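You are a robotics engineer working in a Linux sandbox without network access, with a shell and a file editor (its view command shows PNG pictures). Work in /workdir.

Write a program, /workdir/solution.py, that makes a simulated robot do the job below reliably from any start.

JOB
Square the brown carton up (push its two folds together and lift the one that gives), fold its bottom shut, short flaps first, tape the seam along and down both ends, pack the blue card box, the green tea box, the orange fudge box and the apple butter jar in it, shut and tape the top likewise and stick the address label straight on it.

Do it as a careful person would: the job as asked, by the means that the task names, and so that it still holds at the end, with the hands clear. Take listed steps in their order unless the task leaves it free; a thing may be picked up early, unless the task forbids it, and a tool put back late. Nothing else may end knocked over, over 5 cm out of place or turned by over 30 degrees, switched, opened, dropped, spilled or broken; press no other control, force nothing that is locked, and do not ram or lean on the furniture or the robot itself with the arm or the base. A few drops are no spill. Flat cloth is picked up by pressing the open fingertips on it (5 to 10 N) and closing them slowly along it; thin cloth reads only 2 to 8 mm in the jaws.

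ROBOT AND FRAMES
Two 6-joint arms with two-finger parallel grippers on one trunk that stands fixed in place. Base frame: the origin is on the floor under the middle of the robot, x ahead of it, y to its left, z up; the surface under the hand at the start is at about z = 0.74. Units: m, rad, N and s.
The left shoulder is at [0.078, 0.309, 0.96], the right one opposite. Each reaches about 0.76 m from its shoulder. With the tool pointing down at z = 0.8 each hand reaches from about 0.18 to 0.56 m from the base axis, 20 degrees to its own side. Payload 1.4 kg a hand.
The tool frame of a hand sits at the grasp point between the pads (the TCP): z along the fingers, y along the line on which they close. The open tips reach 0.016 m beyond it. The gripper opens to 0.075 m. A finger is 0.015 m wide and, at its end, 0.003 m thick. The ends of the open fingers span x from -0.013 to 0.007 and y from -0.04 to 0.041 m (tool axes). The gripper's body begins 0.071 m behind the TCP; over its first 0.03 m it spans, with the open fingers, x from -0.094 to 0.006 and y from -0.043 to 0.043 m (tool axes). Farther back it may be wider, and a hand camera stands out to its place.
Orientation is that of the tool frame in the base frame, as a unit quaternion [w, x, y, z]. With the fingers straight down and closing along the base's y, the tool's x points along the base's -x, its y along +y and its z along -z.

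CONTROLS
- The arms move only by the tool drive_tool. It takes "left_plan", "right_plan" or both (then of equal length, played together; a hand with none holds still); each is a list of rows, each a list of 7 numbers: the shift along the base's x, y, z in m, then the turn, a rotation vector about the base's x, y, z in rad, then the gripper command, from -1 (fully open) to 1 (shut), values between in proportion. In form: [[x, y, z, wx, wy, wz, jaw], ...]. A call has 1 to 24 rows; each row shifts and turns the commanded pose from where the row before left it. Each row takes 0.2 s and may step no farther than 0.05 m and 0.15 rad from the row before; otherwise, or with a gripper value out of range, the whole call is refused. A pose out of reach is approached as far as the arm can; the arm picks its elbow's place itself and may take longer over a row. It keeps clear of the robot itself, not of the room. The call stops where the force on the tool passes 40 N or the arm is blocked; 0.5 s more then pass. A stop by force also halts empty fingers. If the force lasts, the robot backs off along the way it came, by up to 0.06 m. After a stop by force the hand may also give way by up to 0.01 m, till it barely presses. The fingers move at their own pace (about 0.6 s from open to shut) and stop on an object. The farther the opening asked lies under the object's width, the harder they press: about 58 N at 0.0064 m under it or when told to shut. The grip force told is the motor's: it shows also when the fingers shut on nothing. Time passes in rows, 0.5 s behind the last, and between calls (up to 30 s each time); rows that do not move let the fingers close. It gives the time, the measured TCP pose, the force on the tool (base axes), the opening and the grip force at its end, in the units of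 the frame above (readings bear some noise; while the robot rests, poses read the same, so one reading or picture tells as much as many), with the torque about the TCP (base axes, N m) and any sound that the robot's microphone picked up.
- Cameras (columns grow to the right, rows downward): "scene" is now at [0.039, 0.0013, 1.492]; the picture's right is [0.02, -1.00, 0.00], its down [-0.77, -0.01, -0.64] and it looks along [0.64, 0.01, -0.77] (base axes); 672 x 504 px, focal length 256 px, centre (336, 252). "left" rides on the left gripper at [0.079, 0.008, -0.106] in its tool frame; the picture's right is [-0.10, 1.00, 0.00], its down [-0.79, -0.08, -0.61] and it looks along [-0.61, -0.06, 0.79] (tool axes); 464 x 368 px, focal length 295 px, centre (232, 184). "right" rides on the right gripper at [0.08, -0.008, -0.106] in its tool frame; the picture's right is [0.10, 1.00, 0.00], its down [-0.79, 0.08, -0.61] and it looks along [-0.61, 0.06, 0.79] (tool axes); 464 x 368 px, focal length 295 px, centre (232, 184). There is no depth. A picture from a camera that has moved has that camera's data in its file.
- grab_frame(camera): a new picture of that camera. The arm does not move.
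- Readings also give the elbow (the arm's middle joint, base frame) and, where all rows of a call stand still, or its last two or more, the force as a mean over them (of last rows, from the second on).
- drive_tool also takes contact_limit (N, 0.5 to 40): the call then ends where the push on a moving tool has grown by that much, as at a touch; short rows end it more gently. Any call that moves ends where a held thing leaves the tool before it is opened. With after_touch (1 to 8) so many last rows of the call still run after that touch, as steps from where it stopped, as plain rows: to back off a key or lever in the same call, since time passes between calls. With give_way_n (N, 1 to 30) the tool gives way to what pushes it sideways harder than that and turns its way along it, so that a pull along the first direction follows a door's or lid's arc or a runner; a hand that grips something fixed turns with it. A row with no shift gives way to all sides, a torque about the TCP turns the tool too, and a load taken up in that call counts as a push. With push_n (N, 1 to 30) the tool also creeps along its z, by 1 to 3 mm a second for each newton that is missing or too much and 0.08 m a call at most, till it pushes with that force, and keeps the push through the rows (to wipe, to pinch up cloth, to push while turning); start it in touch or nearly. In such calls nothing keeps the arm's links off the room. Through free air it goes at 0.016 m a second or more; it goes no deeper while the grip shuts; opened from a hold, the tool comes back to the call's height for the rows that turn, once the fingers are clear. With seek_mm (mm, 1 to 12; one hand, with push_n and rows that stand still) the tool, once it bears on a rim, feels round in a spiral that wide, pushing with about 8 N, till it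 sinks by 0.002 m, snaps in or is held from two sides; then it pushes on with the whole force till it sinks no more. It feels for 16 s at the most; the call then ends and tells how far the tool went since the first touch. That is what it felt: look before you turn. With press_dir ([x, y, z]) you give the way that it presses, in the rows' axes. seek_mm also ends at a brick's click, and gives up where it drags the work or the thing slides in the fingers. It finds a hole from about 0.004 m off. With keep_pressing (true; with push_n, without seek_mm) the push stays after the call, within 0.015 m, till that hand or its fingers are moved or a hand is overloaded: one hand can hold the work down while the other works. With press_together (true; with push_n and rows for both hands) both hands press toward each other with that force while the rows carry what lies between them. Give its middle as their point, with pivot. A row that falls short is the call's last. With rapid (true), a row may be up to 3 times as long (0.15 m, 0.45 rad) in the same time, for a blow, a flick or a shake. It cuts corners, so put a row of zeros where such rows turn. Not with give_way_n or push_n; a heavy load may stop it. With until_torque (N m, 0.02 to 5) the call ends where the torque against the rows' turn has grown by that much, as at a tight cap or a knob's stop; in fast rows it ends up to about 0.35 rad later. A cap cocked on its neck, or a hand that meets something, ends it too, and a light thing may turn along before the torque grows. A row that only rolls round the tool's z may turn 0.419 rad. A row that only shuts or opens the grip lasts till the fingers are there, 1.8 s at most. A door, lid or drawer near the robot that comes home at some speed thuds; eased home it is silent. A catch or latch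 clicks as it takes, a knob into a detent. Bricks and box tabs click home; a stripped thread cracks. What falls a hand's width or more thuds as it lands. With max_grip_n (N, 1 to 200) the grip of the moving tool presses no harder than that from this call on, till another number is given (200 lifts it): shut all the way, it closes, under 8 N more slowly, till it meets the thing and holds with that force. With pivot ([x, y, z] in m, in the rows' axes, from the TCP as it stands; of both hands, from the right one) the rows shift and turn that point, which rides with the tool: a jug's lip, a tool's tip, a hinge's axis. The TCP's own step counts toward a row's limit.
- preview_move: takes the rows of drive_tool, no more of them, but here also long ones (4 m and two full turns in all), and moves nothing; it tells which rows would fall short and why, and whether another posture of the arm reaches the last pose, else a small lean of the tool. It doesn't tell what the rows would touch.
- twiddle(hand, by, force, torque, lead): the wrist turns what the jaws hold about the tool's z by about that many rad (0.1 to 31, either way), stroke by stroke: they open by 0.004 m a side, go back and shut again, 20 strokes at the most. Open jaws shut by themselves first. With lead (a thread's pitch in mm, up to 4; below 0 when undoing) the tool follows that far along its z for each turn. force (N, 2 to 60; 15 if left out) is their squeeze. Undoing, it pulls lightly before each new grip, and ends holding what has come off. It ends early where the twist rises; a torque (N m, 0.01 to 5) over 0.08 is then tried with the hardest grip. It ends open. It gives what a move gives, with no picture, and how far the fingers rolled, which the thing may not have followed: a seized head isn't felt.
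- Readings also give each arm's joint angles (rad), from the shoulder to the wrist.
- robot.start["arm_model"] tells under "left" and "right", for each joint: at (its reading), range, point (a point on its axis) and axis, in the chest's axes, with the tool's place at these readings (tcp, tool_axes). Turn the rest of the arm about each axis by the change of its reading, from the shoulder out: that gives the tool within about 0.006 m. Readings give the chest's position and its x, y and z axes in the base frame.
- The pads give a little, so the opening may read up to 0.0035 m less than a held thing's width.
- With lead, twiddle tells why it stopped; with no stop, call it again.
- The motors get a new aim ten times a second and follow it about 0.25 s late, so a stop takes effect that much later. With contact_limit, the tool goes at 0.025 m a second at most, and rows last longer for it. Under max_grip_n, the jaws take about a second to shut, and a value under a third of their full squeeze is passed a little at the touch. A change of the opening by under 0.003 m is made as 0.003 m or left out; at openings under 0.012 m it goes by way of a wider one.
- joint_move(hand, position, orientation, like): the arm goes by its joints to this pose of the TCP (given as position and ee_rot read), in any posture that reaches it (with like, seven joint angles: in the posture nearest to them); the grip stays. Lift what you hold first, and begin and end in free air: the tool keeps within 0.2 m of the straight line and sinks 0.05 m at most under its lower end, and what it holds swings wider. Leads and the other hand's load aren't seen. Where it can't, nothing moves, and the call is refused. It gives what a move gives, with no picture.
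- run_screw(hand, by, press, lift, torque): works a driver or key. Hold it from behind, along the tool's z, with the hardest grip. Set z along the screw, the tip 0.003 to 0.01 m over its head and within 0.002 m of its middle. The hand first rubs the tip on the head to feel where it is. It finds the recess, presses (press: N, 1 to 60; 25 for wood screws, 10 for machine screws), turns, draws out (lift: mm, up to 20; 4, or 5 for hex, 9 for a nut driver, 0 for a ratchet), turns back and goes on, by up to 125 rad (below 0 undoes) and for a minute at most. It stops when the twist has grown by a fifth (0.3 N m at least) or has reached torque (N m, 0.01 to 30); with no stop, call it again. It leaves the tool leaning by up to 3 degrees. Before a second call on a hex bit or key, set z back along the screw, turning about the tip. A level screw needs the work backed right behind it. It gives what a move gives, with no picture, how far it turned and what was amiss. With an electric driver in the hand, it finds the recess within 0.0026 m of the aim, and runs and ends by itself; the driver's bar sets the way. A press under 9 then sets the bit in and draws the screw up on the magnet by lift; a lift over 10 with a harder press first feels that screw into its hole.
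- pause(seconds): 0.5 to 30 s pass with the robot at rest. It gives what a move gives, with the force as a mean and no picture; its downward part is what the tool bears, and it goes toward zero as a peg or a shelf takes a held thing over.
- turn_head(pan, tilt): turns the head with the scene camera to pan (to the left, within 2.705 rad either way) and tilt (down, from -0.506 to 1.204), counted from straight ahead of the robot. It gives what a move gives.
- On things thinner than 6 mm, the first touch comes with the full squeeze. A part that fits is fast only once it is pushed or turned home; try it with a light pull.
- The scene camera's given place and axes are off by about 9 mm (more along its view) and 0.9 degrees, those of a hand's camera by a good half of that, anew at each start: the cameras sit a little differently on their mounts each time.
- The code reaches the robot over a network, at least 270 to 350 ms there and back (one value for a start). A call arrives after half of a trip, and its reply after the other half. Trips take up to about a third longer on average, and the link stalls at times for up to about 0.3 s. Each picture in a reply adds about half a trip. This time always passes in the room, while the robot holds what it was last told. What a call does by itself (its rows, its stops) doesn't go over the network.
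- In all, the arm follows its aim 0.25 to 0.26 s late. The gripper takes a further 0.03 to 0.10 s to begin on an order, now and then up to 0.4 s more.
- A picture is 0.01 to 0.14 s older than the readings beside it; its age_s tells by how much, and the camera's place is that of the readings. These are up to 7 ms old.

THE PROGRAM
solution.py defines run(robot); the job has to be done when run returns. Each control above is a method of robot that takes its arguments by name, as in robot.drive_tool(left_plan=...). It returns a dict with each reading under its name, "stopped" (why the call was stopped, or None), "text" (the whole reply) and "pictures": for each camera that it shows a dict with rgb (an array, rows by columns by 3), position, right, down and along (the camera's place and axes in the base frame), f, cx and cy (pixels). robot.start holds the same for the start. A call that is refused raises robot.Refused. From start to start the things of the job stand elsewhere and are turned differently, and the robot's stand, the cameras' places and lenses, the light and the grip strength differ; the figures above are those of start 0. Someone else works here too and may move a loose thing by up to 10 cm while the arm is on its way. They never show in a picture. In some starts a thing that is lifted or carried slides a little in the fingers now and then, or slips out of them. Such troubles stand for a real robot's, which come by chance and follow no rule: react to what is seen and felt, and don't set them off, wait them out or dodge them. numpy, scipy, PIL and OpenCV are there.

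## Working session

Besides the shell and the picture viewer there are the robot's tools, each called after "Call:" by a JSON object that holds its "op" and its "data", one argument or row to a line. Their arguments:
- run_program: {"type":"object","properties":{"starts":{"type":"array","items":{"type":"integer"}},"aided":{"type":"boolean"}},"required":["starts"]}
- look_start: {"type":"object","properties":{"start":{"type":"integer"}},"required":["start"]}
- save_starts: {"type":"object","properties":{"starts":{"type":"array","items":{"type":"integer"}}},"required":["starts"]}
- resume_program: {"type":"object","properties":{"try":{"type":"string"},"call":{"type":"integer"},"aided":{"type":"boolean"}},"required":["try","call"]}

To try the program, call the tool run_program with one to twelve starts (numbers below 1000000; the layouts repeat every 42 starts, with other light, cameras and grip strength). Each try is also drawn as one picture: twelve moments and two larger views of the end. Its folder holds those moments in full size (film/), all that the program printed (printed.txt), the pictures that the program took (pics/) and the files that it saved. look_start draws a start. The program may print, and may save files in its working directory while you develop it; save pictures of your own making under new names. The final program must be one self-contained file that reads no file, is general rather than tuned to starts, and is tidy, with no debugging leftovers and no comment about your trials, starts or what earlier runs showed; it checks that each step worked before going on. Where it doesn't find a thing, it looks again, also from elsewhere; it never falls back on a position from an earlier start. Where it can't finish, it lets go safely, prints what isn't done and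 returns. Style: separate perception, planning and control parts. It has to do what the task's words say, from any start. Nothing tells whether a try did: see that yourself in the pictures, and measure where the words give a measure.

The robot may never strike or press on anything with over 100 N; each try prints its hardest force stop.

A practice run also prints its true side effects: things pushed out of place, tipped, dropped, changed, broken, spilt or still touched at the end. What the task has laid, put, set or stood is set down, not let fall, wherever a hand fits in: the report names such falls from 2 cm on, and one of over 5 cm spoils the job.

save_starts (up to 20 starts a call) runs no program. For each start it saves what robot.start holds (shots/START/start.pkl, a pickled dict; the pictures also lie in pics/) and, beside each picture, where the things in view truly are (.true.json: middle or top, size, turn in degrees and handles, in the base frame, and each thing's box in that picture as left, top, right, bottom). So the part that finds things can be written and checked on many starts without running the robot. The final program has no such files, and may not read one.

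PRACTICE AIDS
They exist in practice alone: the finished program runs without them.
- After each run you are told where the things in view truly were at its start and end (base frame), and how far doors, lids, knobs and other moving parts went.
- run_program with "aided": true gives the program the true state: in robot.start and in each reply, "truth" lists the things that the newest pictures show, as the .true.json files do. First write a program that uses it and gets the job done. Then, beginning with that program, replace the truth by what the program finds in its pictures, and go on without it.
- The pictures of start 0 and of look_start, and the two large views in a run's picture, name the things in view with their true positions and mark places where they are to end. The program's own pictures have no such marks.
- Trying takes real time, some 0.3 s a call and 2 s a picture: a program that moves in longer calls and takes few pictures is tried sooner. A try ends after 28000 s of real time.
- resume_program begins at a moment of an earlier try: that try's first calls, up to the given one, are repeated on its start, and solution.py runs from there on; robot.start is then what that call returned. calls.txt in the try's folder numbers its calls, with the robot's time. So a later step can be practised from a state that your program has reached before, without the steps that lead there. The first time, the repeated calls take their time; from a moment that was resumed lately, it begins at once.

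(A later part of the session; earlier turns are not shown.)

```bash
cd /workdir && cat src/60_scripts.py
```

```text
# ======================================================================================
# Planning: the moves of each step
# ======================================================================================

UNKNOWN_ROOM = Room([BASE.box((0.1, -1, 0), (1.2, 1, 0.83)), BASE.box((0.56, -0.6, 0), (1.2, 0.1, 1.02))], [])


def posture(arm, joints):
    return Path(arm, *arm.chain(joints)[:2], spot=NIL)


def showing_postures(arm, view, room):
    """Postures in which the shut fingers' tip is seen, clear of the arm, against a plain ground."""
    random = np.random.default_rng(0)
    tips = random.uniform((0.24, -0.2, 0.86), (0.52, 0.42, 1.0), (12000, 3)) * (1, arm.side, 1) + (0, -0.1, 0)
    turns = Rotation.random(len(tips), random).as_matrix()
    joints, margin = arm.solve(tips - turns @ TIP, turns)
    fine = (margin > 0.15) & (turns[:, 2, 2] < 0) & view.plain()[view.pixels(tips)]
    joints, rays = joints[fine], (view.origin - tips[fine]) / length(view.origin - tips[fine])[:, None]
    centres, radii = arm.balls(joints)
    apart = length(np.cross(centres - tips[fine, None], rays[:, None])) - radii
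    return joints[(apart[:, FINGER_BALLS:].min(1) > 0.022) & (room.clearance(arm, joints) > 0.04)]


def plan_retreat(here, room):
    """A short, straight way into the open that comes no nearer to anything."""
    back, up, near, distance = choices((0, 0.5, 1), (0.2, 1), (0, 0.5), (0.06, 0.11, 0.16))
    ways = vectors(-near, 0, up) - back[..., None] * here.turns[0][:, 2]
    path = here.shifted(ways * (distance * np.linspace(0, 1, 6) / length(ways))[..., None])
    joints, margin = path.joints()
    clear = room.solid().clearance(here.arm, joints, here.gaps[0], here.held)
    costs = (0.04 * distance[:, 0] + 2 * (clear[:, 0] - clear.min(1)) + np.maximum(0.05 - clear[:, -1], 0)
             + 0.002 * np.abs(back - up + near)[:, 0] + np.maximum(0.03 - margin[:, 1:].min(1), 0))
    return path[costs.argmin(), -1:]


def tilted(lean, left=0.0, roll=0.0):
    """Tool axes: straight down, rolled, then tilted to point to the left and away from the robot."""
    return Ry(-lean) @ Rx(left) @ Rz(roll) @ DOWN


def downward(force):
    return vectors(0, 0, -np.asarray(force))


def plan_peek(point, room):
    """The right hand's camera looks steeply down at a point, past the fingers."""
    camera, sight = V(0.08, -0.008, -0.106), V(-0.385, 0.04, 0.922)
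    turns = tilted(*choices((-20, 0, 20, 40), (-20, 0, 20), range(-90, 91, 45)))
    return choose(12 * (1 + (turns @ sight)[..., 2]), (room, Path(RIGHT, point, turns, OPEN, spot=camera + 0.34 * sight)))


def plan_drag(flat, target, room, arms=ARMS):
    """Slide the flat carton under a fingertip of each hand or, less exactly, under both of one hand."""
    frames = flat.toward(target, V(0, 0, 0, 0.25, 0.5, 0.75, 1, 1, 1))
    points = frames.place(flat.frame.local(flat.points())[:, None])
    space = room.space(points).min(0)
    if space.min() < min(space[0], space[-1], 0.01) - 0.002:
        raise Setback('there is no room to slide the carton')
    above = V(0.052, 0.008, 0, 0, 0, 0, 0, 0.008, 0.052)
    heights, pressing = 0.008 + above + (above > 0) * Carton.WIDE * sind(flat.shear - 2), above == 0
    both = len(arms) - 1
    lean, over, roll, x, inward = choices((0, 15, 28), (0, 20 * both), V(-45, 0, 45) * both, (-0.07, -0.01, 0.05), (-0.02, 0.04))
    plan = Plan(moved=[points])
    for arm in arms:
        path = Path(arm, vectors(x, (0.15 * both - inward) * arm.side - 0.08, heights), tilted(lean, -arm.side * over, roll),
                    0 if both else OPEN, downward((7 if both else 13) * pressing)).within(frames)
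        plan += choose((lean / 25) ** 2 + (over / 25) ** 2 + (roll / 100) ** 2 + 3 * abs(x) + 5 * abs(inward),
                       (room.beside(*plan), path))
    return plan


NUDGE = 0.008                           # how far the left fingertip pushes the carton as it finds the ledge


def plan_squaring(flat, room, most=137):
    """The left fingertip pins the ledge of the lower flap; the right one pushes the far fold up."""
    lead = -Carton.WALL / 2 - Carton.FLAP
    lean, left, y = choices((30, 26, 22, 18), (-20, -30, -40, -48), (-0.02, 0.005, 0.025))
    turn = Rx(left) @ tilted(lean, 0, -90)

    def pin(ahead, heights, pushes=NIL):
        return room, Path(LEFT, vectors(lead + np.array(ahead), y, heights), turn, 0, pushes).within(flat.frame)
    plan = choose(((30 - lean) / 5) ** 1.5 + ((left + 20) / 40) ** 2 + 15 * (y + 0.02),      # upright, the hand is in the flaps' way
                  pin(-0.015, V(0.06, 0.006, 0), downward([0, 0, 12])),
                  pin([-0.015, NUDGE + 0.004], 0.006),
                  pin([NUDGE + 0.004], 0.003, downward(12)),
                  pin([0.012, -0.005, -0.008, -0.02], V(0.007, 0.03, 0.12, 0.19)))

    lean, roll = choices((0, -8, 8, 16), (0, -25, 25))
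    shared = room.beside(plan.paths[2])

    def fold(shear, clear=0.0, force=0.0):
        over = ramp(shear, 100, 130)
        y = -0.11 - 0.16 * cosd(shear) - 0.0035 * sind(shear) + over * 0.015 * cosd(shear) - 0.002 * (1 - over)
        z = 0.0035 + 0.16 * sind(shear) - 0.0035 * cosd(shear) - over * 0.015 * sind(shear) - 0.012 * (1 - over)
        points = vectors(lead + 0.02 + 0.06 * over, y - clear, np.maximum(z, 0) + np.maximum(clear - 0.015, 0) * 3)
        return shared, Path(RIGHT, points, tilted(lean, 22, roll), 0, vectors(0, force, 0)).within(flat.frame)
    start = flat.shear if flat.shear > 12 else 0.0
    arc = np.r_[start + V(2, 5, 8, 12, 16), np.arange(start + 22, most, 8), most]
    plan += choose((lean / 10) ** 2 + (roll / 25) ** 2,
                   fold(start, V(0.035, 0.015, 0.011, -0.004), V(0, 0, 0, 6 if start == 0 else 0)),
                   fold(arc, 0, np.interp(arc, (0, 20, 60), (6, 5, 1.5))),
                   fold(np.r_[np.linspace(most, 75, 7), 75], V(0, 0, 0, 0, 0, 0, 0, 0.025)))
    shapes = np.vstack([replace(flat, shear=shear).points() for shear in (2, 60, 100, most)])
    return plan + sweep(room, shapes + flat.frame.along(NUDGE, 0, 0))


def plan_raising(tube, target, room, first=28):
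    """The left hand hooks the upper lead flap of the lying carton, pinches it and stands the carton on its tail."""
    tail = Carton.WALL / 2 + (0.002 if tube.tail_shut else Carton.FLAP)
    long, high = tail + Carton.WALL / 2 + Carton.FLAP, Carton.WIDE + Carton.CARD
    askew, last, along = choices((0, 25, 38, 50), (88, 81), (0, 0.04))
    hinge = vectors(Carton.FLAP - long, along, high - Carton.CARD / 2)
    turn = Rz(-askew) @ tilted(90, 0, -90)

    def tipped(angles, shares, lift=0.0):
        """Frames on the edge on which the carton stands."""
        frames = tube.toward(target, shares)
        return frames.child(vectors(tail * (1 - shares) - high / 2 * shares, 0, lift), Ry(angles))

    def slack(angles):
        """The lift that keeps the tail off the table even if it lags."""
        lagging = np.clip(heading(V(high, long, 0)), angles - 16, angles)
        return 0.008 + long * (sind(lagging) - sind(angles)) + high * (cosd(lagging) - cosd(angles))

    def phase(angles, shares, lift=0.0, over=0.0, back=0.0, gap=OPEN):
        """The hand tips from its first to its last pitch; beyond that the flap bends."""
        edge = tipped(angles, shares, lift).place(hinge) + tipped(np.minimum(angles, last), shares).along(-Carton.FLAP, 0, 0)
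        points = vectors(0.012, 0, over) - np.asarray(back)[..., None] * turn[..., 2]
        return room, Path(LEFT, points, turn, gap, spot=NIL).within(Frame(edge, tipped(np.clip(angles, first, last), shares).axes))
    parts = np.linspace(0, 1, 7)
    gaps = np.interp(parts, (0, 0.5, 1), (OPEN, 0.022, 0.014))      # narrow before the carton topples by itself
    rising, shares = first + (last - first) * parts, sind(90 * parts)
    plan = choose((askew / 55) ** 2 + (88 - last) / 7 + 12 * along,
                  phase(0, 0, over=V(0.02, 0.025), back=V(0.06, 0)),
                  phase(first * parts, 0, over=gaps / 2 - 0.0015, gap=gaps),
                  phase(first, 0, over=0.002, gap=0),
                  phase(rising, shares, slack(rising), gap=0),
                  phase(last + (90 - last) * parts, 1, slack(last) * (1 - parts) - 0.006 * parts, gap=0),
                  phase(90, 1, over=0.012, back=V(0, 0.045)))
    body = tube.frame.child(V(tail, 0, 0)).local(tube.points())
    return plan + sweep(room, tipped(np.r_[first / 2, first + (90 - first) * parts], np.r_[0, shares]).place(body[:, None]))


def plan_ends(frames, room, rise=0.05):
    """Clamp the carton's end walls between the edges of the outer pads and take it through frames."""
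    plan = Plan()
    first, last = (Frame(frames.origin[i], frames.axes[i]) for i in (0, -1))
    for arm in ARMS:
        inward, lean = choices((35, 28, 42), range(-10, 61, 10))

        def phase(frame, out, up=0.0, force=0.0):
            return room, Path(arm, vectors(0, arm.side * (Carton.LONG / 2 + 0.0018 + out), up),
                              tilted(lean, -arm.side * inward), OPEN, vectors(0, -arm.side * force, 0.13 * force),
                              (0, arm.side * OPEN / 2, 0.014)).within(frame)
        plan += choose((inward - 35) ** 2 / 100 + (lean / 70) ** 2,
                       phase(first, V(0.03, 0.015, 0, 0), V(rise, 0, 0, 0), V(0, 0, 0, 5)),
                       phase(frames, 0, 0, 5),
                       phase(last, V(0, 0.015, 0.03), V(0, 0, rise)))
        room = room.beside(plan.paths[1])
    return plan


def plan_tumble(carton, tube, room):
    """Lift the carton by its upper near corners, so that it swings over, and lay it on its far wall."""
    angles = np.arange(0, 91, 7.5)
    shares = ramp(angles, 5, 45)
    half = (Carton.WIDE + Carton.CARD) / 2
    lift = np.interp(angles, (0, 15, 40, 50, 85, 90), (0, 0.01, 0.01, -0.003, -0.003, 0))
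    pivots = carton.toward(tube, shares).child(
        vectors(half * (1 - shares) - (Carton.WALL / 2 + Carton.FLAP) * shares, 0, lift))
    tipped = pivots.child(NIL, Ry(angles))
    grips = Frame(tipped.at(0.022 - 2 * half, 0, carton.rim.origin[2] - TABLE_Z - 0.02), pivots.axes)
    body = carton.frame.child(V(half, 0, 0)).local(carton.points())
    return plan_ends(grips, room) + sweep(room, tipped.place(body[:, None]))


def plan_shift(carton, target, room):
    """Slide the shut carton along the table."""
    frames = carton.toward(target, np.linspace(0, 1, 5))
    return (plan_ends(frames.child(V(0, 0, carton.rim.origin[2] - TABLE_Z - 0.025)), room)
            + sweep(room, frames.place(carton.frame.local(carton.points())[:, None])))


def flap_keys(outward, rest, angles, lever, along, clear=0.005, force=1.0):
    """Points, in the rim's frame, and pushes of a fingertip behind the flap that rests on the given side."""
    short = outward[1] != 0
    hinge = outward * (Carton.LONG if short else Carton.WIDE) / 2 - short * 0.004 * UP
    angles, lever, along, clear, force = (np.asarray(value, float)[..., None]
                                          for value in (angles, lever, along, clear, force))
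    blade, back = cosd(angles) * UP - sind(angles) * outward, cosd(angles) * outward + sind(angles) * UP
    moment = (0.12 + 0.1 * np.radians(angles)) * (1 if short else 1.7) * ramp(angles - rest, -3, 12)
    push = force * moment / lever * (0.15 * ramp(angles, 90, 60) * blade - back)    # lest the tip slide to the hinge
    return hinge + along * np.abs(np.cross(outward, UP)) + lever * blade + clear * back, push


NEAR, FAR, TO_LEFT, TO_RIGHT = V(-1, 0, 0), V(1, 0, 0), V(0, 1, 0), V(0, -1, 0)


def steadied(carton):
    return replace(carton, shear=90, right=38)


def plan_steadying(carton, target, room):
    """The right hand pinches its short flap, slides the carton to its place and folds the flap part way.

    That keeps the carton square; pushed on its flaps alone, it would fold flat again.
    """
    lean, along = choices((15, 5, 25), (0, -0.02, 0.02))
    frames = carton.toward(target, np.linspace(0, 1, 4)).child(carton.frame.local(carton.rim.origin))

    def phase(rim, angle, gap, rise=0.0):
        flap = rim.child(V(0, -Carton.LONG / 2, -0.004), Rx(-angle))
        return Path(RIGHT, vectors(along, 0, Carton.FLAP - 0.011 + rise), tilted(lean), gap, spot=NIL).within(flap)
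    boxes = replace(target, near=0, far=0).boxes()
    placed = room.touching(*boxes[:5], boxes[6])
    return (choose(((lean - 15) / 20) ** 2,
                   (room.touching(*carton.boxes()), phase(carton.rim, carton.right, 0.06, V(0.045, 0))),
                   (room, phase(frames, carton.right, 0)),
                   (placed, phase(target.rim, V(12, 24, 36, 48, steadied(target).right), 0)),
                   (placed, phase(target.rim, V(33, 29), 0.03, V(0, 0.045))))
            + sweep(room, frames.place(carton.rim.local(carton.points())[:, None])))


HOLD_GAP = 0.056


def plan_short_flaps(carton, room, *beside):
    """The left hand, astride the far flap, folds its short flap and holds it; the right bends its one well over."""
    rim, boxes = carton.rim, replace(carton, near=0, far=0).boxes()
    room = room.touching(*boxes[:4], boxes[4])
    askew, last = choices((0, -7, 7), (70, 64))

    def left(angle, clear=0.004, force=1.0, outside=0.012, extra=NIL):
        lever = np.interp(angle, (0, 90), (0.062, 0.047))
        points, pushes = flap_keys(TO_LEFT, carton.left, angle, lever, Carton.WIDE / 2 + outside - HOLD_GAP, clear, force)
        turn = Rz(askew) @ tilted(0, -60 - (last - 60) * ramp(angle, 0, 90), -90)
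        return room.beside(*beside), Path(LEFT, points, turn, HOLD_GAP, pushes + extra, (0.003, -HOLD_GAP / 2, 0.016)).within(rim)
    angles = np.linspace(-6, 90, 11)
    plan = choose((askew / 7) ** 2 + (70 - last) / 4, left(V(-6, -6), V(0.045, 0.015)), left(angles),
                  left(V(102), force=0, outside=0.005, extra=downward(15)))

    lean, inward, upright, roll = choices((15, 30, 45), (45, 32, 20), (8, 18), (90, 70, 50))
    shared = room.touching(boxes[6]).beside(plan.paths[2])

    def right(angle, clear=0.005, force=1.0, shift=NIL):
        share = np.interp(angle, (0, 90, 140), (0, 0.6, 1))
        lever = np.interp(angle, (100, 150), (0.055, 0.062))
        points, pushes = flap_keys(TO_RIGHT, 24, angle, lever, share * (upright - 8) / 500, clear, force)
        turn = tilted(lean + (upright - lean) * share, inward + (10 - inward) * ramp(angle, 30, 140), roll)
        return shared, Path(RIGHT, points + shift, turn, 0, pushes).within(rim)
    return plan + choose((lean / 60) ** 2 + ((45 - inward) / 25) ** 2 + ((90 - roll) / 50) ** 2,
                         right(V(10, 10), V(0.025, 0.012), 0, shift=np.outer((0.04, 0), UP)),
                         right(angles[2:]),
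                         right(np.arange(100, 157, 8)),
                         right(V(145, 125, 100, 80, 70), V(0.005, 0.005, 0.005, 0.005, 0.03), 0))


def plan_long_flaps(carton, room, *beside):
    """The right hand folds the near flap and stays astride its edge; the left folds the far one and holds both."""
    rim, boxes = carton.rim, replace(carton, far=0).boxes()
    angles = np.r_[-6, np.arange(0, 91, 10)]
    left_by, = choices((0, 10, -10, -20))
    shared = room.touching(*boxes[:4], boxes[6]).beside(*beside)

    def right(angle, clear=0.003, force=1.0, extra=NIL, shift=NIL):
        lever = np.interp(angle, (30, 90), (0.063, 0.05))
        points, pushes = flap_keys(NEAR, carton.near, angle, lever, np.interp(angle, (35, 90), (0.03, 0.0)), clear, force)
        return shared, Path(RIGHT, points + shift, Rz(left_by) @ tilted(45, 0, 90), OPEN, pushes + extra,
                            (0, -OPEN / 2, 0.016)).within(rim)
    plan = choose((left_by / 12) ** 2,
                  right(V(-6, -6), V(0.035, 0.015), shift=np.outer((0.04, 0), UP)),
                  right(angles),
                  right(V(90), 0.002, 0, downward(14)),
                  right(V(90, 90), V(0.01, 0.05), 0, shift=np.outer((0.005, 0.03), NEAR)))

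    askew, left_by = choices((0, -15, 15, -30), (-48, -40, -56))
    shared = room.touching(*boxes[:4]).beside(plan.paths[2])

    def left(angle, clear=0.003, force=1.0, extra=NIL):
        points, pushes = flap_keys(FAR, carton.far, angle, 0.057, 0.06, clear, force)
        return shared, Path(LEFT, points, Rz(askew) @ tilted(0, left_by, -90), HOLD_GAP,
                            pushes + extra, (0, HOLD_GAP / 2, 0.016)).within(rim)
    plan += choose((askew / 20) ** 2 + ((left_by + 48) / 12) ** 2,
                   left(V(-6), 0.01), left(angles), left(V(90), 0.002, 0, downward(17)))
    hold = plan.paths[-1]
    plan.paths[-1] = replace(hold, points=hold.tcp() + hold.turns @ TIP, spot=TIP)
    return plan


def plan_holding(carton, room):
    """The left hand presses down the long flaps, which have sprung back."""
    askew, left_by = choices((0, -15, 15, -30), (-48, -40, -56))
    path = Path(LEFT, vectors(-0.002, 0.06, V(0.085, 0.05, 0.002)), Rz(askew) @ tilted(0, left_by, -90), HOLD_GAP,
                downward([0, 0, 17])).within(carton.rim)
    return choose((askew / 20) ** 2 + ((left_by + 48) / 12) ** 2, (room.touching(*carton.boxes()[:4]), path))


GUN_GRASP = Frame(V(-0.197, 0.0325, Gun.MIDDLE - 0.004), tilted(8, 0, 180))
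GUN_GAP = 0.062


def in_hand(thing, grasp):
    """Points of a thing in the frame of the tool that has it by the given grasp."""
    return grasp.local(thing.frame.local(thing.points(0.06)))


def grasping(arm, frame, grasp, gap, *rises):
    """The tool at a grasp of the thing with the given frame, raised by each of the heights."""
    return Path(arm, grasp.origin, grasp.axes, gap, spot=NIL).within(frame).shifted(np.outer(rises, UP))


def plan_gun_lift(gun, room):
    """Take the gun by its handle, as it is held for taping."""
    grasp = Frame(GUN_GRASP.origin[None, None], GUN_GRASP.axes)
    held = in_hand(gun, GUN_GRASP)
    return choose([0], (room.touching(*gun.boxes()[1:]), grasping(RIGHT, gun.frame, grasp, GUN_GAP, 0.09, 0)),
                  (room, replace(grasping(RIGHT, gun.frame, grasp, 0, 0.02, 0.1), held=held)))


def plan_gun_slide(gun, target, room):
    """Slide the gun along the table by its handle."""
    roll, lean = choices((0, 180), (10, 22, 35))
    grasp = Frame(GUN_GRASP.origin + vectors(-0.03 * (roll == 0), 0, 0), tilted(lean, 0, roll))
    frames = gun.toward(target, np.linspace(0, 1, 9))
    return (choose((lean / 30) ** 2, (room.touching(*gun.boxes()[1:]), grasping(RIGHT, gun.frame, grasp, GUN_GAP, 0.09, 0)),
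                   (room, grasping(RIGHT, frames, grasp, 0, 0.002)),
                   (room, grasping(RIGHT, target.frame, grasp, GUN_GAP, 0, 0.09)))
            + sweep(room, frames.place(gun.frame.local(gun.points(0.03))[:, None])[:, 1:]))


def plan_gun_pull(gun, room):
    """Reach over the handle of a gun that is too far off and draw it nearer."""
    lean, askew = choices((20, 30, 40, 50), (0, -15, 15))
    handle = gun.handle().at(0.03, 0, 0)
    side = -np.sign(gun.frame.local(RIGHT.root)[1])
    turn = Rz(heading(handle - RIGHT.root) + askew) @ tilted(lean)
    across = side * (0.012 + sind(lean) / cosd(lean) * V(-0.01, 0.024, 0.024, 0.024, -0.01)
                     + V(0.014, 0.014, -0.05, -0.038, -0.038))
    path = Path(RIGHT, handle + gun.frame.along(0, across, V(0.045, -0.008, -0.008, -0.008, 0.045)), turn)
    return choose((lean / 30) ** 2 + (askew / 20) ** 2, (room.touching(*gun.boxes()), path[:, :2]), (room, path[:, 2:]))


def plan_taping(carton, grasp, room):
    """Roll the tape up the right wall, along the seam and down the left wall, where it is cut."""
    rim, top = carton.rim, replace(carton, near=90, right=90, far=90, left=90).boxes()[:8]
    wall = Carton.LONG / 2 + 0.015
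    upright = np.array([(0, 0, -1), (0, -1, 0), (-1, 0, 0)], float)
    held = in_hand(Gun(0, 0, 0), grasp)
    room = room.touching(*top)
    lowest, = choices((45, 48, 55))

    def phase(*keys):
        y, z, share, sideways, down = np.array(keys, float).T
        turn = Rx((lowest - 92) * share + 2) @ upright @ grasp.axes
        return room, Path(RIGHT, vectors(0, y, z), turn, 0, vectors(0, sideways, -down),
                          grasp.local(Gun.MIDDLE * UP), held).within(rim)
    plan = choose((lowest - 45) / 2,
                  phase((-wall - 0.035, 0.03, 0, 0, 0), (-wall - 0.03, -0.05, 0, 0, 0), (-wall - 0.008, -0.053, 0, 0, 0)),
                  phase(*[(-wall, -0.053, 0, 1.5, 0)] * 2),
                  phase((-wall, -0.053, 0, 4.5, 0), (-wall, -0.011, 0, 4.5, 0)),
                  phase((-wall - 0.004, -0.008, 0, 0, 0), (-wall - 0.004, 0.012, 0, 0, 0), (-0.118, 0.02, 0, 0, 0),
                        (-0.105, 0.02, 0, 0, 0)),
                  phase((-0.105, 0.014, 0, 0, 6), (-0.03, 0.014, 0.05, 0, 6)),
                  phase((0.08, 0.014, 0.8, 0, 6), (0.098, 0.014, 0.8, 0, 6), (0.098, 0.014, 0.8, 0, 1.5)),
                  phase((0.1, 0.018, 0.8, 0, 0), (0.122, 0.018, 0.85, 0, 0), (wall + 0.006, 0.005, 0.9, 0, 0),
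                        (wall + 0.006, -0.008, 1, 0, 0)),
                  phase((wall, -0.008, 1, -4.5, 0), (wall, -0.05, 1, -4.5, 0), (wall, -0.05, 0.65, -4.5, 0)),
                  phase((wall + 0.015, -0.04, 0.8, 0, 0), (wall + 0.015, 0.05, 0.6, 0, 0), (-0.12, 0.06, 0, 0, 0)))

    toward, tilt, roll, y = choices((45, 30, 60, 75), (45, 60), range(0, 360, 45), (0.05, 0.02))
    press = Path(LEFT, vectors(0.06, y, V(0.035, 0.008, 0.002)), Rz(toward) @ tilted(-tilt, 0, roll), 0,
                 downward([0, 0, 20])).within(rim)
    gun = plan.paths[4][-1:] + plan.paths[5][:1] + plan.paths[7][1:2]
    return plan + choose(10 * (0.05 - y) + (tilt - 45) / 50, (room.beside(gun.divided([4, 3]), plan.paths[8]), press))


def good_grasp(good, spin, lean, left=0.0, deepest=0.022):
    depth = min(good.size[2] - 0.004, deepest) - 0.03 * np.abs(sind(left)) * (good.size[2] < 0.03)
    turn = Rz(spin) @ tilted(lean, left)
    return Frame(vectors(0, 0, good.size[2] - depth) - turn @ TIP, turn)


def with_held(plan, good):
    """The plan of taking a good and carrying it, with the good in the hand on its middle paths."""
    take = plan.paths[0]
    held = Frame(take.tcp()[-1], take.turns[-1]).local(good.points(0.03))
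    plan.paths[1:-1] = [replace(path, held=held) for path in plan.paths[1:-1]]
    return plan


def plan_move(arm, good, target, room):
    """Take a good across its width and set it down elsewhere. Jaws that come askew turn it square."""
    leans = (0, 15, 30, 45, -15, -30, -45)
    spin, lean, askew, left = (choices(range(0, 360, 30), leans, [0], [0]) if good.round
                               else choices((0, 180), leans, (0, -18, 18), (0, -8, 8)))
    meeting, grasp = good_grasp(good, spin + askew, lean, left), good_grasp(good, spin, lean, left)
    gap = min(OPEN, good.size[1] + 0.024)
    plan = choose((lean / 30) ** 2 + (askew / 12) ** 2 + (left / 6) ** 2,
                  (room, grasping(arm, good.frame, meeting, gap, 0.07, 0)),
                  (room, grasping(arm, good.frame, meeting, 0, 0.07)),
                  (room, grasping(arm, target.frame, grasp, 0, 0.07, 0)),
                  (room, grasping(arm, target.frame, grasp, gap, 0, 0.07)))
    return with_held(plan, good) + sweep(room, target.points())


# The goods go into two stacks, which leave room for the right short flap to be bent inward.
# For each: how far beyond the seam its middle is, how much the hand leans, and what it lies on.
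STOWAGE = {'blue card box': (0.04, 20, None), 'green tea box': (-0.032, 0, None),
           'orange fudge box': (-0.032, 0, 'green tea box'), 'apple butter jar': (0.042, 16, 'blue card box')}
PACKING_DEPTH = 0.014


def plan_stowing(good, carton, room):
    """The right hand, which fits the carton only lengthwise, enters at the middle and goes over to a wall."""
    across, lean, under = STOWAGE[good.name]
    floor = 0.008 + sum(below.size[2] for below in GOODS if below.name == under) + good.size[1] / 2 * sind(lean)
    over = Carton.WALL + Carton.FLAP + 0.025 - floor
    grasp = good_grasp(good, np.zeros((1, 1)), 0, deepest=PACKING_DEPTH)

    def phase(gap, shares, rises):
        leans = lean * np.interp(rises, (0.07, over), (1, 0.4))
        frames = carton.frame.child(vectors(across * shares, 0.01, floor + rises), Ry(-leans) @ Rz(-90))
        return room, grasping(RIGHT, frames, grasp, gap, 0)
    return choose([0], phase(0, V(0.3, 0.4, 1, 1), V(over, 0.07, 0.03, 0)),
                  phase(good.size[1] + 0.01, V(1, 1, 0.4, 0.3) - V(0, 0.01, 0, 0) * lean, V(0, 0.025, 0.07, over)))


def plan_packing(good, carton, room):
    """Take a good from the table and stow it."""
    spin, = choices(range(0, 360, 30) if good.round else (0, 180))
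    grasp, outside = good_grasp(good, spin, 0, deepest=PACKING_DEPTH), room.holding(*carton.boxes())
    plan = choose(0 * spin, (outside, grasping(RIGHT, good.frame, grasp, min(OPEN, good.size[1] + 0.024), 0.07, 0)),
                  (outside, grasping(RIGHT, good.frame, grasp, 0, 0.07)))
    return with_held(plan + plan_stowing(good, carton, room), good)


def plan_labelling(feeder, carton, room):
    """The left hand draws the label off and lays it beside the seam; the right holds it while the left lets go."""
    rim, top = carton.rim.child(V(0, 0, Carton.CARD / 2)), carton.boxes()
    askew, roll, half, lean = choices((0, 15, -15, 30, -30, 45), (-90, 90), (-1, 1), (78, 68, 58))
    hold = vectors(-LABEL[0] / 2 + 0.016, 0.018 * sind(askew) * 2, 0)

    def at_feeder(gap, back, up):
        turn = Rz(-askew) @ tilted(lean, 0, roll)
        points = hold + vectors(-np.array(back) * cosd(askew), np.array(back) * sind(askew), up)
        return room.holding(*top).touching(feeder.boxes()[0]), Path(LEFT, points, turn, gap).within(feeder.label())

    def at_carton(gap, back, up):
        label = rim.child(vectors(0.032 * half, 0.008, 0), Rz(-90))
        points = hold + vectors(-np.array(back) * cosd(askew), np.array(back) * sind(askew), up)
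        return (room.holding(feeder.boxes()[0]).touching(*top),
                Path(LEFT, points, Rz(-askew) @ tilted(68, 0, roll), gap).within(label))
    plan = choose((askew / 15) ** 2 + (roll > 0) / 2 + ((78 - lean) / 10) ** 2,
                  at_feeder(0.026, (0.05, 0.036, 0), (0.03, 0, 0)),
                  at_feeder(0, (0.01, 0.03, 0.05, 0.05), (0.003, 0.013, 0.043, 0.11)),
                  at_carton(0, (-0.014, -0.014, -0.008, -0.003, 0), (0.11, 0.068, 0.04, 0.02, 0.007)),
                  at_carton(0.009, (0, 0.03, 0.06), (0.011, 0.014, 0.06)))
    laid = plan.paths[2][-1:]
    spot = rim.at(np.sign(rim.local(laid.points[0])[0]) * 0.032, -0.025, 0)
    return plan + plan_dabs([spot], room.holding(feeder.boxes()[0]).touching(*top).beside(laid))


def plan_dabs(spots, room):
    """The right hand's shut fingers press on one spot after another; rubbing would drag the carton along."""
    lean, left, roll = choices((15, 30, 40, -30), (0, 15), (0, 45, 90, -45, -90))
    points = np.concatenate([spot + np.outer((0.018, 0.002, 0, 0, 0.002, 0.018), UP) for spot in spots])
    points[[0, -1], 2] += 0.025
    path = Path(RIGHT, points, tilted(lean, left, roll), 0, downward(np.tile((0, 0, 7, 8, 0, 0), len(spots))))
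    return choose((lean / 60) ** 2, (room, path))


def plan_smoothing(label, carton, room):
    """Press the label down all over, from its middle outward."""
    along, across = np.repeat((-0.015, -0.045, 0.015, 0.045), 2), 0.022 * V(1, -1, -1, 1, 1, -1, -1, 1)
    return plan_dabs(label.frame.at(across, along, Carton.WALL + Carton.CARD), room.touching(*carton.boxes()))
```

```bash
cd /workdir && cat src/70_control.py src/75_eye.py
```

```text
# ======================================================================================
# Control
# ======================================================================================

class Driver:
    """Moves the arms along paths. A push is made by aiming beyond the place with the soft joints."""

    def __init__(self, robot):
        self.robot = robot
        self.reading = dict(robot.start)
        self.heard = set()
        self.aim, self.key, self.bias, self.give = {}, {}, {}, {}
        self.load = dict.fromkeys(ARMS)         # weight and its centre in the tool frame
        self.bracing = None                     # the arm that takes up the other's push, till the next move
        for arm in ARMS:
            self.restart(arm, self.gap(arm))

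    def joints(self, arm):
        return np.array(self.reading[f'{arm.name}_joint angles'])[[0, 1, 3, 4, 5, 6]]

    def pose(self, arm):
        return Frame(*arm.chain(self.joints(arm))[:2])

    def read_pose(self, arm):
        """The pose as the robot reckons it, in which its rows count."""
        w, x, y, z = self.reading[f'{arm.name}_ee_rot']
        return Frame(V(*self.reading[f'{arm.name}_position']), Rotation.from_quat([x, y, z, w]).as_matrix())

    def gap(self, arm):
        return self.reading[f'{arm.name}_finger_gap']

    def is_parked(self, arm):
        return np.abs(self.joints(arm) - Arm.PARKED).max() < 0.15

    def where(self, arm, spot=TIP):
        return self.pose(arm).place(spot)

    def here(self, arm):
        """The hand's measured pose as a path of one key."""
        key, pose = self.key[arm], self.pose(arm)
        return replace(key, points=pose.place(key.spot), turns=pose.axes, pushes=NIL)

    def error(self, arm):
        """From where the hand's spot is to where it should be."""
        key = self.key[arm]
        return key.points[0] - self.where(arm, key.spot)

    def restart(self, arm, gap, held=None):
        pose = self.pose(arm)
        self.aim[arm] = self.read_pose(arm)
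        self.key[arm] = Path(arm, pose.place(TIP), pose.axes, gap, held=held)
        self.bias[arm] = self.give[arm] = NIL

    def call(self, name, **arguments):
        try:
            reply = getattr(self.robot, name)(**arguments)
        except self.robot.Refused as refusal:
            raise Setback(f'{name} was refused: {refusal}') from None
        self.reading.update(reply)
        self.heard.update((reply.get('heard') or '').split(', '))
        return reply

    def pause(self, seconds):
        self.call('pause', seconds=seconds)

    def command(self, paths, **options):
        """Send the keys of the paths, which are close together, as rows."""
        if self.bracing and all(path.arm is not self.bracing for path in paths):
            paths = [*paths, self.key[self.bracing][[0] * len(paths[0])]]
        courses, self.bracing = {}, None
        for path in paths:
            arm = path.arm
            joints = replace(path, pushes=path.pushes + self.bias[arm]).aims()[0]
            if self.load[arm]:
                weight, centre = self.load[arm]
                joints = joints + weight * arm.jacobian(path.joints()[0], centre)[..., 2] / Arm.STIFFNESS
            tcp, turns = arm.ideal(joints.clip(Arm.LOW + (0.02, 0.02, 0.4, 0.02, 0.1, 0.02), Arm.HIGH - 0.02))[:2]
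            courses[arm] = (Path(arm, self.aim[arm].origin, self.aim[arm].axes, path.gaps[0], spot=NIL)
                            + Path(arm, tcp, turns, path.gaps, spot=NIL))
        counts = np.max([course.steps(0.048) for course in courses.values()], 0)
        courses = {arm: course[:1] + course.divided(counts) for arm, course in courses.items()}
        for first in range(0, counts.sum(), 24):
            plans = {}
            for arm, course in courses.items():
                part = course[first:first + 25]
                plans[f'{arm.name}_plan'] = np.c_[np.diff(part.points, axis=0),
                                                  turn_between(part.turns[:-1], part.turns[1:]),
                                                  np.clip(1 - 2 * part.gaps[1:] / OPEN, -1, 1)].tolist()
            reply = self.call('drive_tool', **plans, **options)
            for arm, course in courses.items():
                last = min(first + 24, len(course) - 1)
                self.aim[arm] = Frame(course.points[last], course.turns[last])
            if reply['stopped'] or 'out of reach' in reply['text']:
                for arm in ARMS if reply['stopped'] else courses:
                    self.restart(arm, self.key[arm].gaps[0], self.key[arm].held)
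                raise Setback(reply['stopped'] or 'an arm fell short')
        for path in paths:
            self.key[path.arm] = path[-1:].shifted(-self.give[path.arm])

    def follow(self, *paths, step=0.02, every=200, steer=(), press=(), guard=None, until=None):
        """Go along the paths together, looking at the readings after every so many rows.

        Arms in steer are brought back to their paths. Arms in press are steered across their push
        and go along it as far as it takes to keep it up. A lag over guard is a setback, and the
        sound named in until ends the move.
        """
        courses = [self.key[path.arm] + path for path in paths]
        if any(course[1:].joints()[1].min() < -0.02 for course in courses):
            raise Setback('the move is out of reach')
        counts = np.max([course.steps(step) for course in courses], 0)
        courses = [course.divided(counts) for course in courses]
        for first in range(0, counts.sum(), every):
            for course in courses:
                self.swing_bias(course.arm, course.pushes[first])
            self.command([course[first:first + every].shifted(self.give[course.arm]) for course in courses])
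            for path in paths:
                if guard and length(self.error(path.arm)) > guard:
                    raise Setback(f'the {path.arm.name} hand met something')
                if path.arm in steer or path.arm in press:
                    self.correct(path.arm, path.arm in press)
            if until in self.heard:
                break

    def bear(self, path, guard=0.025):
        """Push a stiff crease along a path, and wait where it lags. The other hand takes up the push."""
        arm, holder = path.arm, other(path.arm)
        course = self.key[arm] + path
        course = course.divided(course.steps(0.012))
        self.felt(holder)
        held = self.key[holder].shifted(-self.error(holder) * (1, 1, 0))
        for key in (course[i:i + 1] for i in range(len(course))):
            self.swing_bias(arm, key.pushes[0])
            for _ in range(4):
                back = 0.8 * (key.pushes + self.bias[arm]) * (1, 1, 0)
                self.command([key, replace(held, pushes=held.pushes - back)])
                self.bracing, self.key[holder], lag = holder, held, length(self.error(arm))
                self.correct(arm)
                self.correct(holder, pressing=True)
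                self.give[holder] = NIL
                if lag < 0.009:
                    break
            if lag > guard:
                raise Setback(f'the {arm.name} hand met something')

    def swing_bias(self, arm, push):
        """What a push has lacked turns along with it."""
        before = self.key[arm].pushes[0]
        if min(length(before), length(push)) > 1 and before @ push > 0:
            self.bias[arm] = turn_of(np.cross(before, push) / length(before) / length(push)) @ self.bias[arm]

    def correct(self, arm, pressing=False):
        key, error = self.key[arm], self.error(arm)
        directions = np.eye(3)
        self.give[arm] = NIL
        if pressing and length(key.pushes[0]) > 1:
            normal, *across = np.linalg.svd(key.pushes)[2]
            directions = np.array(across)
            self.bias[arm] = self.bias[arm] - normal * (self.bias[arm] @ normal)
            self.give[arm] = -normal * np.clip(error @ normal, -0.025, 0.025)
        jacobian = arm.jacobian(self.joints(arm), key.spot) @ directions.T
        softness = jacobian.T @ (jacobian / Arm.STIFFNESS[:, None])
        bias = self.bias[arm] + 0.6 * np.linalg.solve(softness, directions @ error) @ directions
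        self.bias[arm] = bias * min(1, (4 if pressing else 7) / max(length(bias), 1e-9))

    def felt(self, arm):
        """How far off its path a pressing hand has met the surface; it goes on from there."""
        give, self.give[arm] = self.give[arm], NIL
        self.key[arm] = self.key[arm].shifted(give)
        return give

    def settle(self, *arms, within=0.0015, tries=5):
        """Work off what friction leaves between free hands and their places."""
        for _ in range(tries):
            off = [arm for arm in arms if length(self.error(arm)) > within]
            if not off:
                break
            for arm in off:
                self.correct(arm)
            self.command([self.key[arm] for arm in off])

    def relax(self, *arms):
        """Stop pushing and stay where the hands are."""
        for arm in arms:
            self.bias[arm] = self.give[arm] = NIL
            self.key[arm] = replace(self.here(arm), pushes=self.key[arm].pushes)
        self.follow(*[self.here(arm) for arm in arms])

    def unload(self, arm):
        self.load[arm], self.key[arm] = None, replace(self.key[arm], held=None)

    def grip(self, arm, gap, force=200):
        """Move the fingers alone and tell the opening that they come to."""
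        self.key[arm] = replace(self.key[arm], gaps=gap)
        jaw = float(np.clip(1 - 2 * gap / OPEN, -1, 1))
        self.call('drive_tool', **{f'{arm.name}_plan': [[0] * 6 + [jaw]]}, max_grip_n=force)
        return self.gap(arm)

    def travel(self, path, room):
        """Go through free air to the first key of a path."""
        arm, goal = path.arm, replace(path[:1], pushes=NIL)
        room = room.solid().beside(self.here(other(arm)))
        gap = max(goal.gaps[0], self.gap(arm)) if goal.held is None else self.gap(arm)
        postures = [self.joints(arm), *room.route(arm, self.joints(arm), goal.joints()[0][0], gap, goal.held)]
        stride = 0.11 if goal.held is None else 0.07
        joints = np.concatenate([[*np.linspace(a, b, int(np.abs(b - a).max() / stride) + 2)[1:], b]
                                 for a, b in zip(postures, postures[1:])])
        tcp, turns = arm.chain(joints)[:2]
        clear = np.r_[room.clearance(arm, joints[:-1], gap) > 0.025, True]
        gaps = np.where(clear.cumsum() > 0, goal.gaps[0], self.key[arm].gaps[0])    # the jaws wait till they are clear
        self.bias[arm] = self.give[arm] = NIL
        self.command([replace(goal, points=tcp + turns @ goal.spot, turns=turns, gaps=gaps)])
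        pose, aim = self.read_pose(arm), self.aim[arm]
        off, skew = pose.origin - aim.origin, turn_between(aim.axes, pose.axes)
        if goal.held is None and length(off) < 0.04:
            share = 0.9 if length(off) > 0.008 or length(skew) > 0.06 else 0.3
            self.aim[arm] = Frame(aim.origin + share * off, turn_of(share * skew) @ aim.axes)


class Eye:
    """Takes the pictures and keeps the scene up to date."""

    HEAD = ((0, 1.05), (-0.4, 0.95), (0.4, 0.95))

    def __init__(self, driver):
        self.driver = driver
        self.calibration = Calibration()
        self.scene = self.head = self.latest = None
        self.doubted = {}

    def picture(self, camera):
        return self.driver.call('grab_frame', camera=camera)['pictures'][camera]

    def view(self, head=HEAD[0]):
        """A new view by the scene camera, in which the robot counts as not seen."""
        if head != self.head:
            self.driver.call('turn_head', pan=head[0], tilt=head[1])
            self.head = head
        picture = self.picture('scene')
        self.mount = Camera.of(picture)
        view = self.latest = View(self.calibration.camera(self.mount), picture['rgb'])
        view.hidden |= view.mask([PLATFORM.corners()], 2)
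        for arm in ARMS:
            view.hide(*arm.balls(self.driver.joints(arm), self.driver.gap(arm)))
        return view

    def hand_view(self, arm):
        picture = self.picture(arm.name)
        camera, read, true = Camera.of(picture), self.driver.read_pose(arm), self.driver.pose(arm)
        view = View(replace(camera, origin=true.place(read.local(camera.origin)),
                            axes=true.axes @ read.axes.T @ camera.axes), picture['rgb'])
        centres, radii = arm.balls(self.driver.joints(arm), self.driver.gap(arm))
        view.hide(centres[:len(HAND) - 5], radii[:len(HAND) - 5] - 0.004)
        return view

    def find(self, name, finder, view):
        """What the finder finds in the given view or, failing that, in new ones."""
        for head in (None, *self.HEAD):
            if thing := finder(self.view(head) if head else view):
                return thing
        raise Setback(f'the {name} is not to be seen')

    def calibrate(self):
        """Show each fingertip to the scene camera in the postures that tell most."""
        driver, calibration, empty = self.driver, self.calibration, self.view()
        table = self.find('table', find_table, empty)
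        leaflet = self.find('leaflet', lambda view: find_leaflet(view, table), empty)
        room = Room([table.frame.box((0, -0.7, 0), (0.7, 0.7, 0.075)), *leaflet.boxes()], [])
        empty.hidden |= ~empty.mask(table.hulls())
        for arm in ARMS:
            postures, seen = showing_postures(arm, empty, room.beside(driver.here(other(arm)))), 0
            while seen < 8 and len(postures):
                joints = postures[np.linalg.det(calibration.doubt(self.mount, arm, postures)).argmax()]
                postures = postures[length(postures - joints) > 0.4]
                driver.travel(posture(arm, joints), room)
                view, sighting = self.view(), (self.mount, arm, driver.joints(arm))
                reach = int(3.5 * np.sqrt(calibration.doubt(*sighting).diagonal().max())) + 2
                if (pixel := find_fingertip(view, empty, driver.pose(arm), reach)) is not None:
                    calibration.add(pixel, *sighting)
                    seen += 1
            driver.travel(posture(arm, Arm.PARKED), room)

    def survey(self):
        view = self.view()
        table = self.find('table', find_table, view)
        leaflet = self.find('leaflet', lambda view: find_leaflet(view, table), view)
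        scene = self.scene = Scene(table, leaflet, brown_print(view, leaflet))
        scene.feeder = self.thing(Feeder(0, 0, 0), view)
        scene.gun = self.thing(Gun(0, 0, 0), view)
        scene.goods = {good.name: self.thing(good, view) for good in GOODS}
        self.carton([Carton(0.45, -0.15, 0)], view=view)
        return scene

    def thing(self, thing, view=None):
        """Where a good, the feeder or the gun is now."""
        scene, carton = self.scene, self.scene.carton

        def finder(view):
            covered = view.mask(scene.leaflet.hulls() + ([carton.mouth()] if carton and carton.standing else []))
            return find_thing(view, thing, lambda place: scene.table.inset(place) > 0 and not covered[view.pixels(place)])
        return self.find(thing.name, finder, view or self.view())

    def carton(self, shapes, view=None, **free):
        self.scene.carton = self.find('carton', lambda view: find_carton(view, self.scene, shapes, free),
                                      view or self.view())
        return self.scene.carton

    def confirm(self, thing, arm=None):
        """Make sure, with the hands at it, that a thing has not been moved; by a hand's camera if one is named.

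        A doubt is not raised again about a thing that a clear look has since found at the same place.
        """
        view, most = (self.hand_view(arm), 0.018) if arm else (self.view(), 0.014)
        before = self.doubted.pop(thing.name, None)
        if has_moved(view, self.scene, thing, most) and not (before and before.apart(thing) < 0.005):
            self.doubted[thing.name] = thing
            raise Setback(f'the {thing.name} seems to have been moved')

    def gun_grasp(self, before):
        """The right tool's frame in that of the gun that it holds."""
        gun = find_held_gun(self.view(), before, HeldGun(self.driver.pose(RIGHT), GUN_GRASP))
        if not gun:
            raise Setback('the tape gun is not to be seen in the hand')
        return gun.grasp
```

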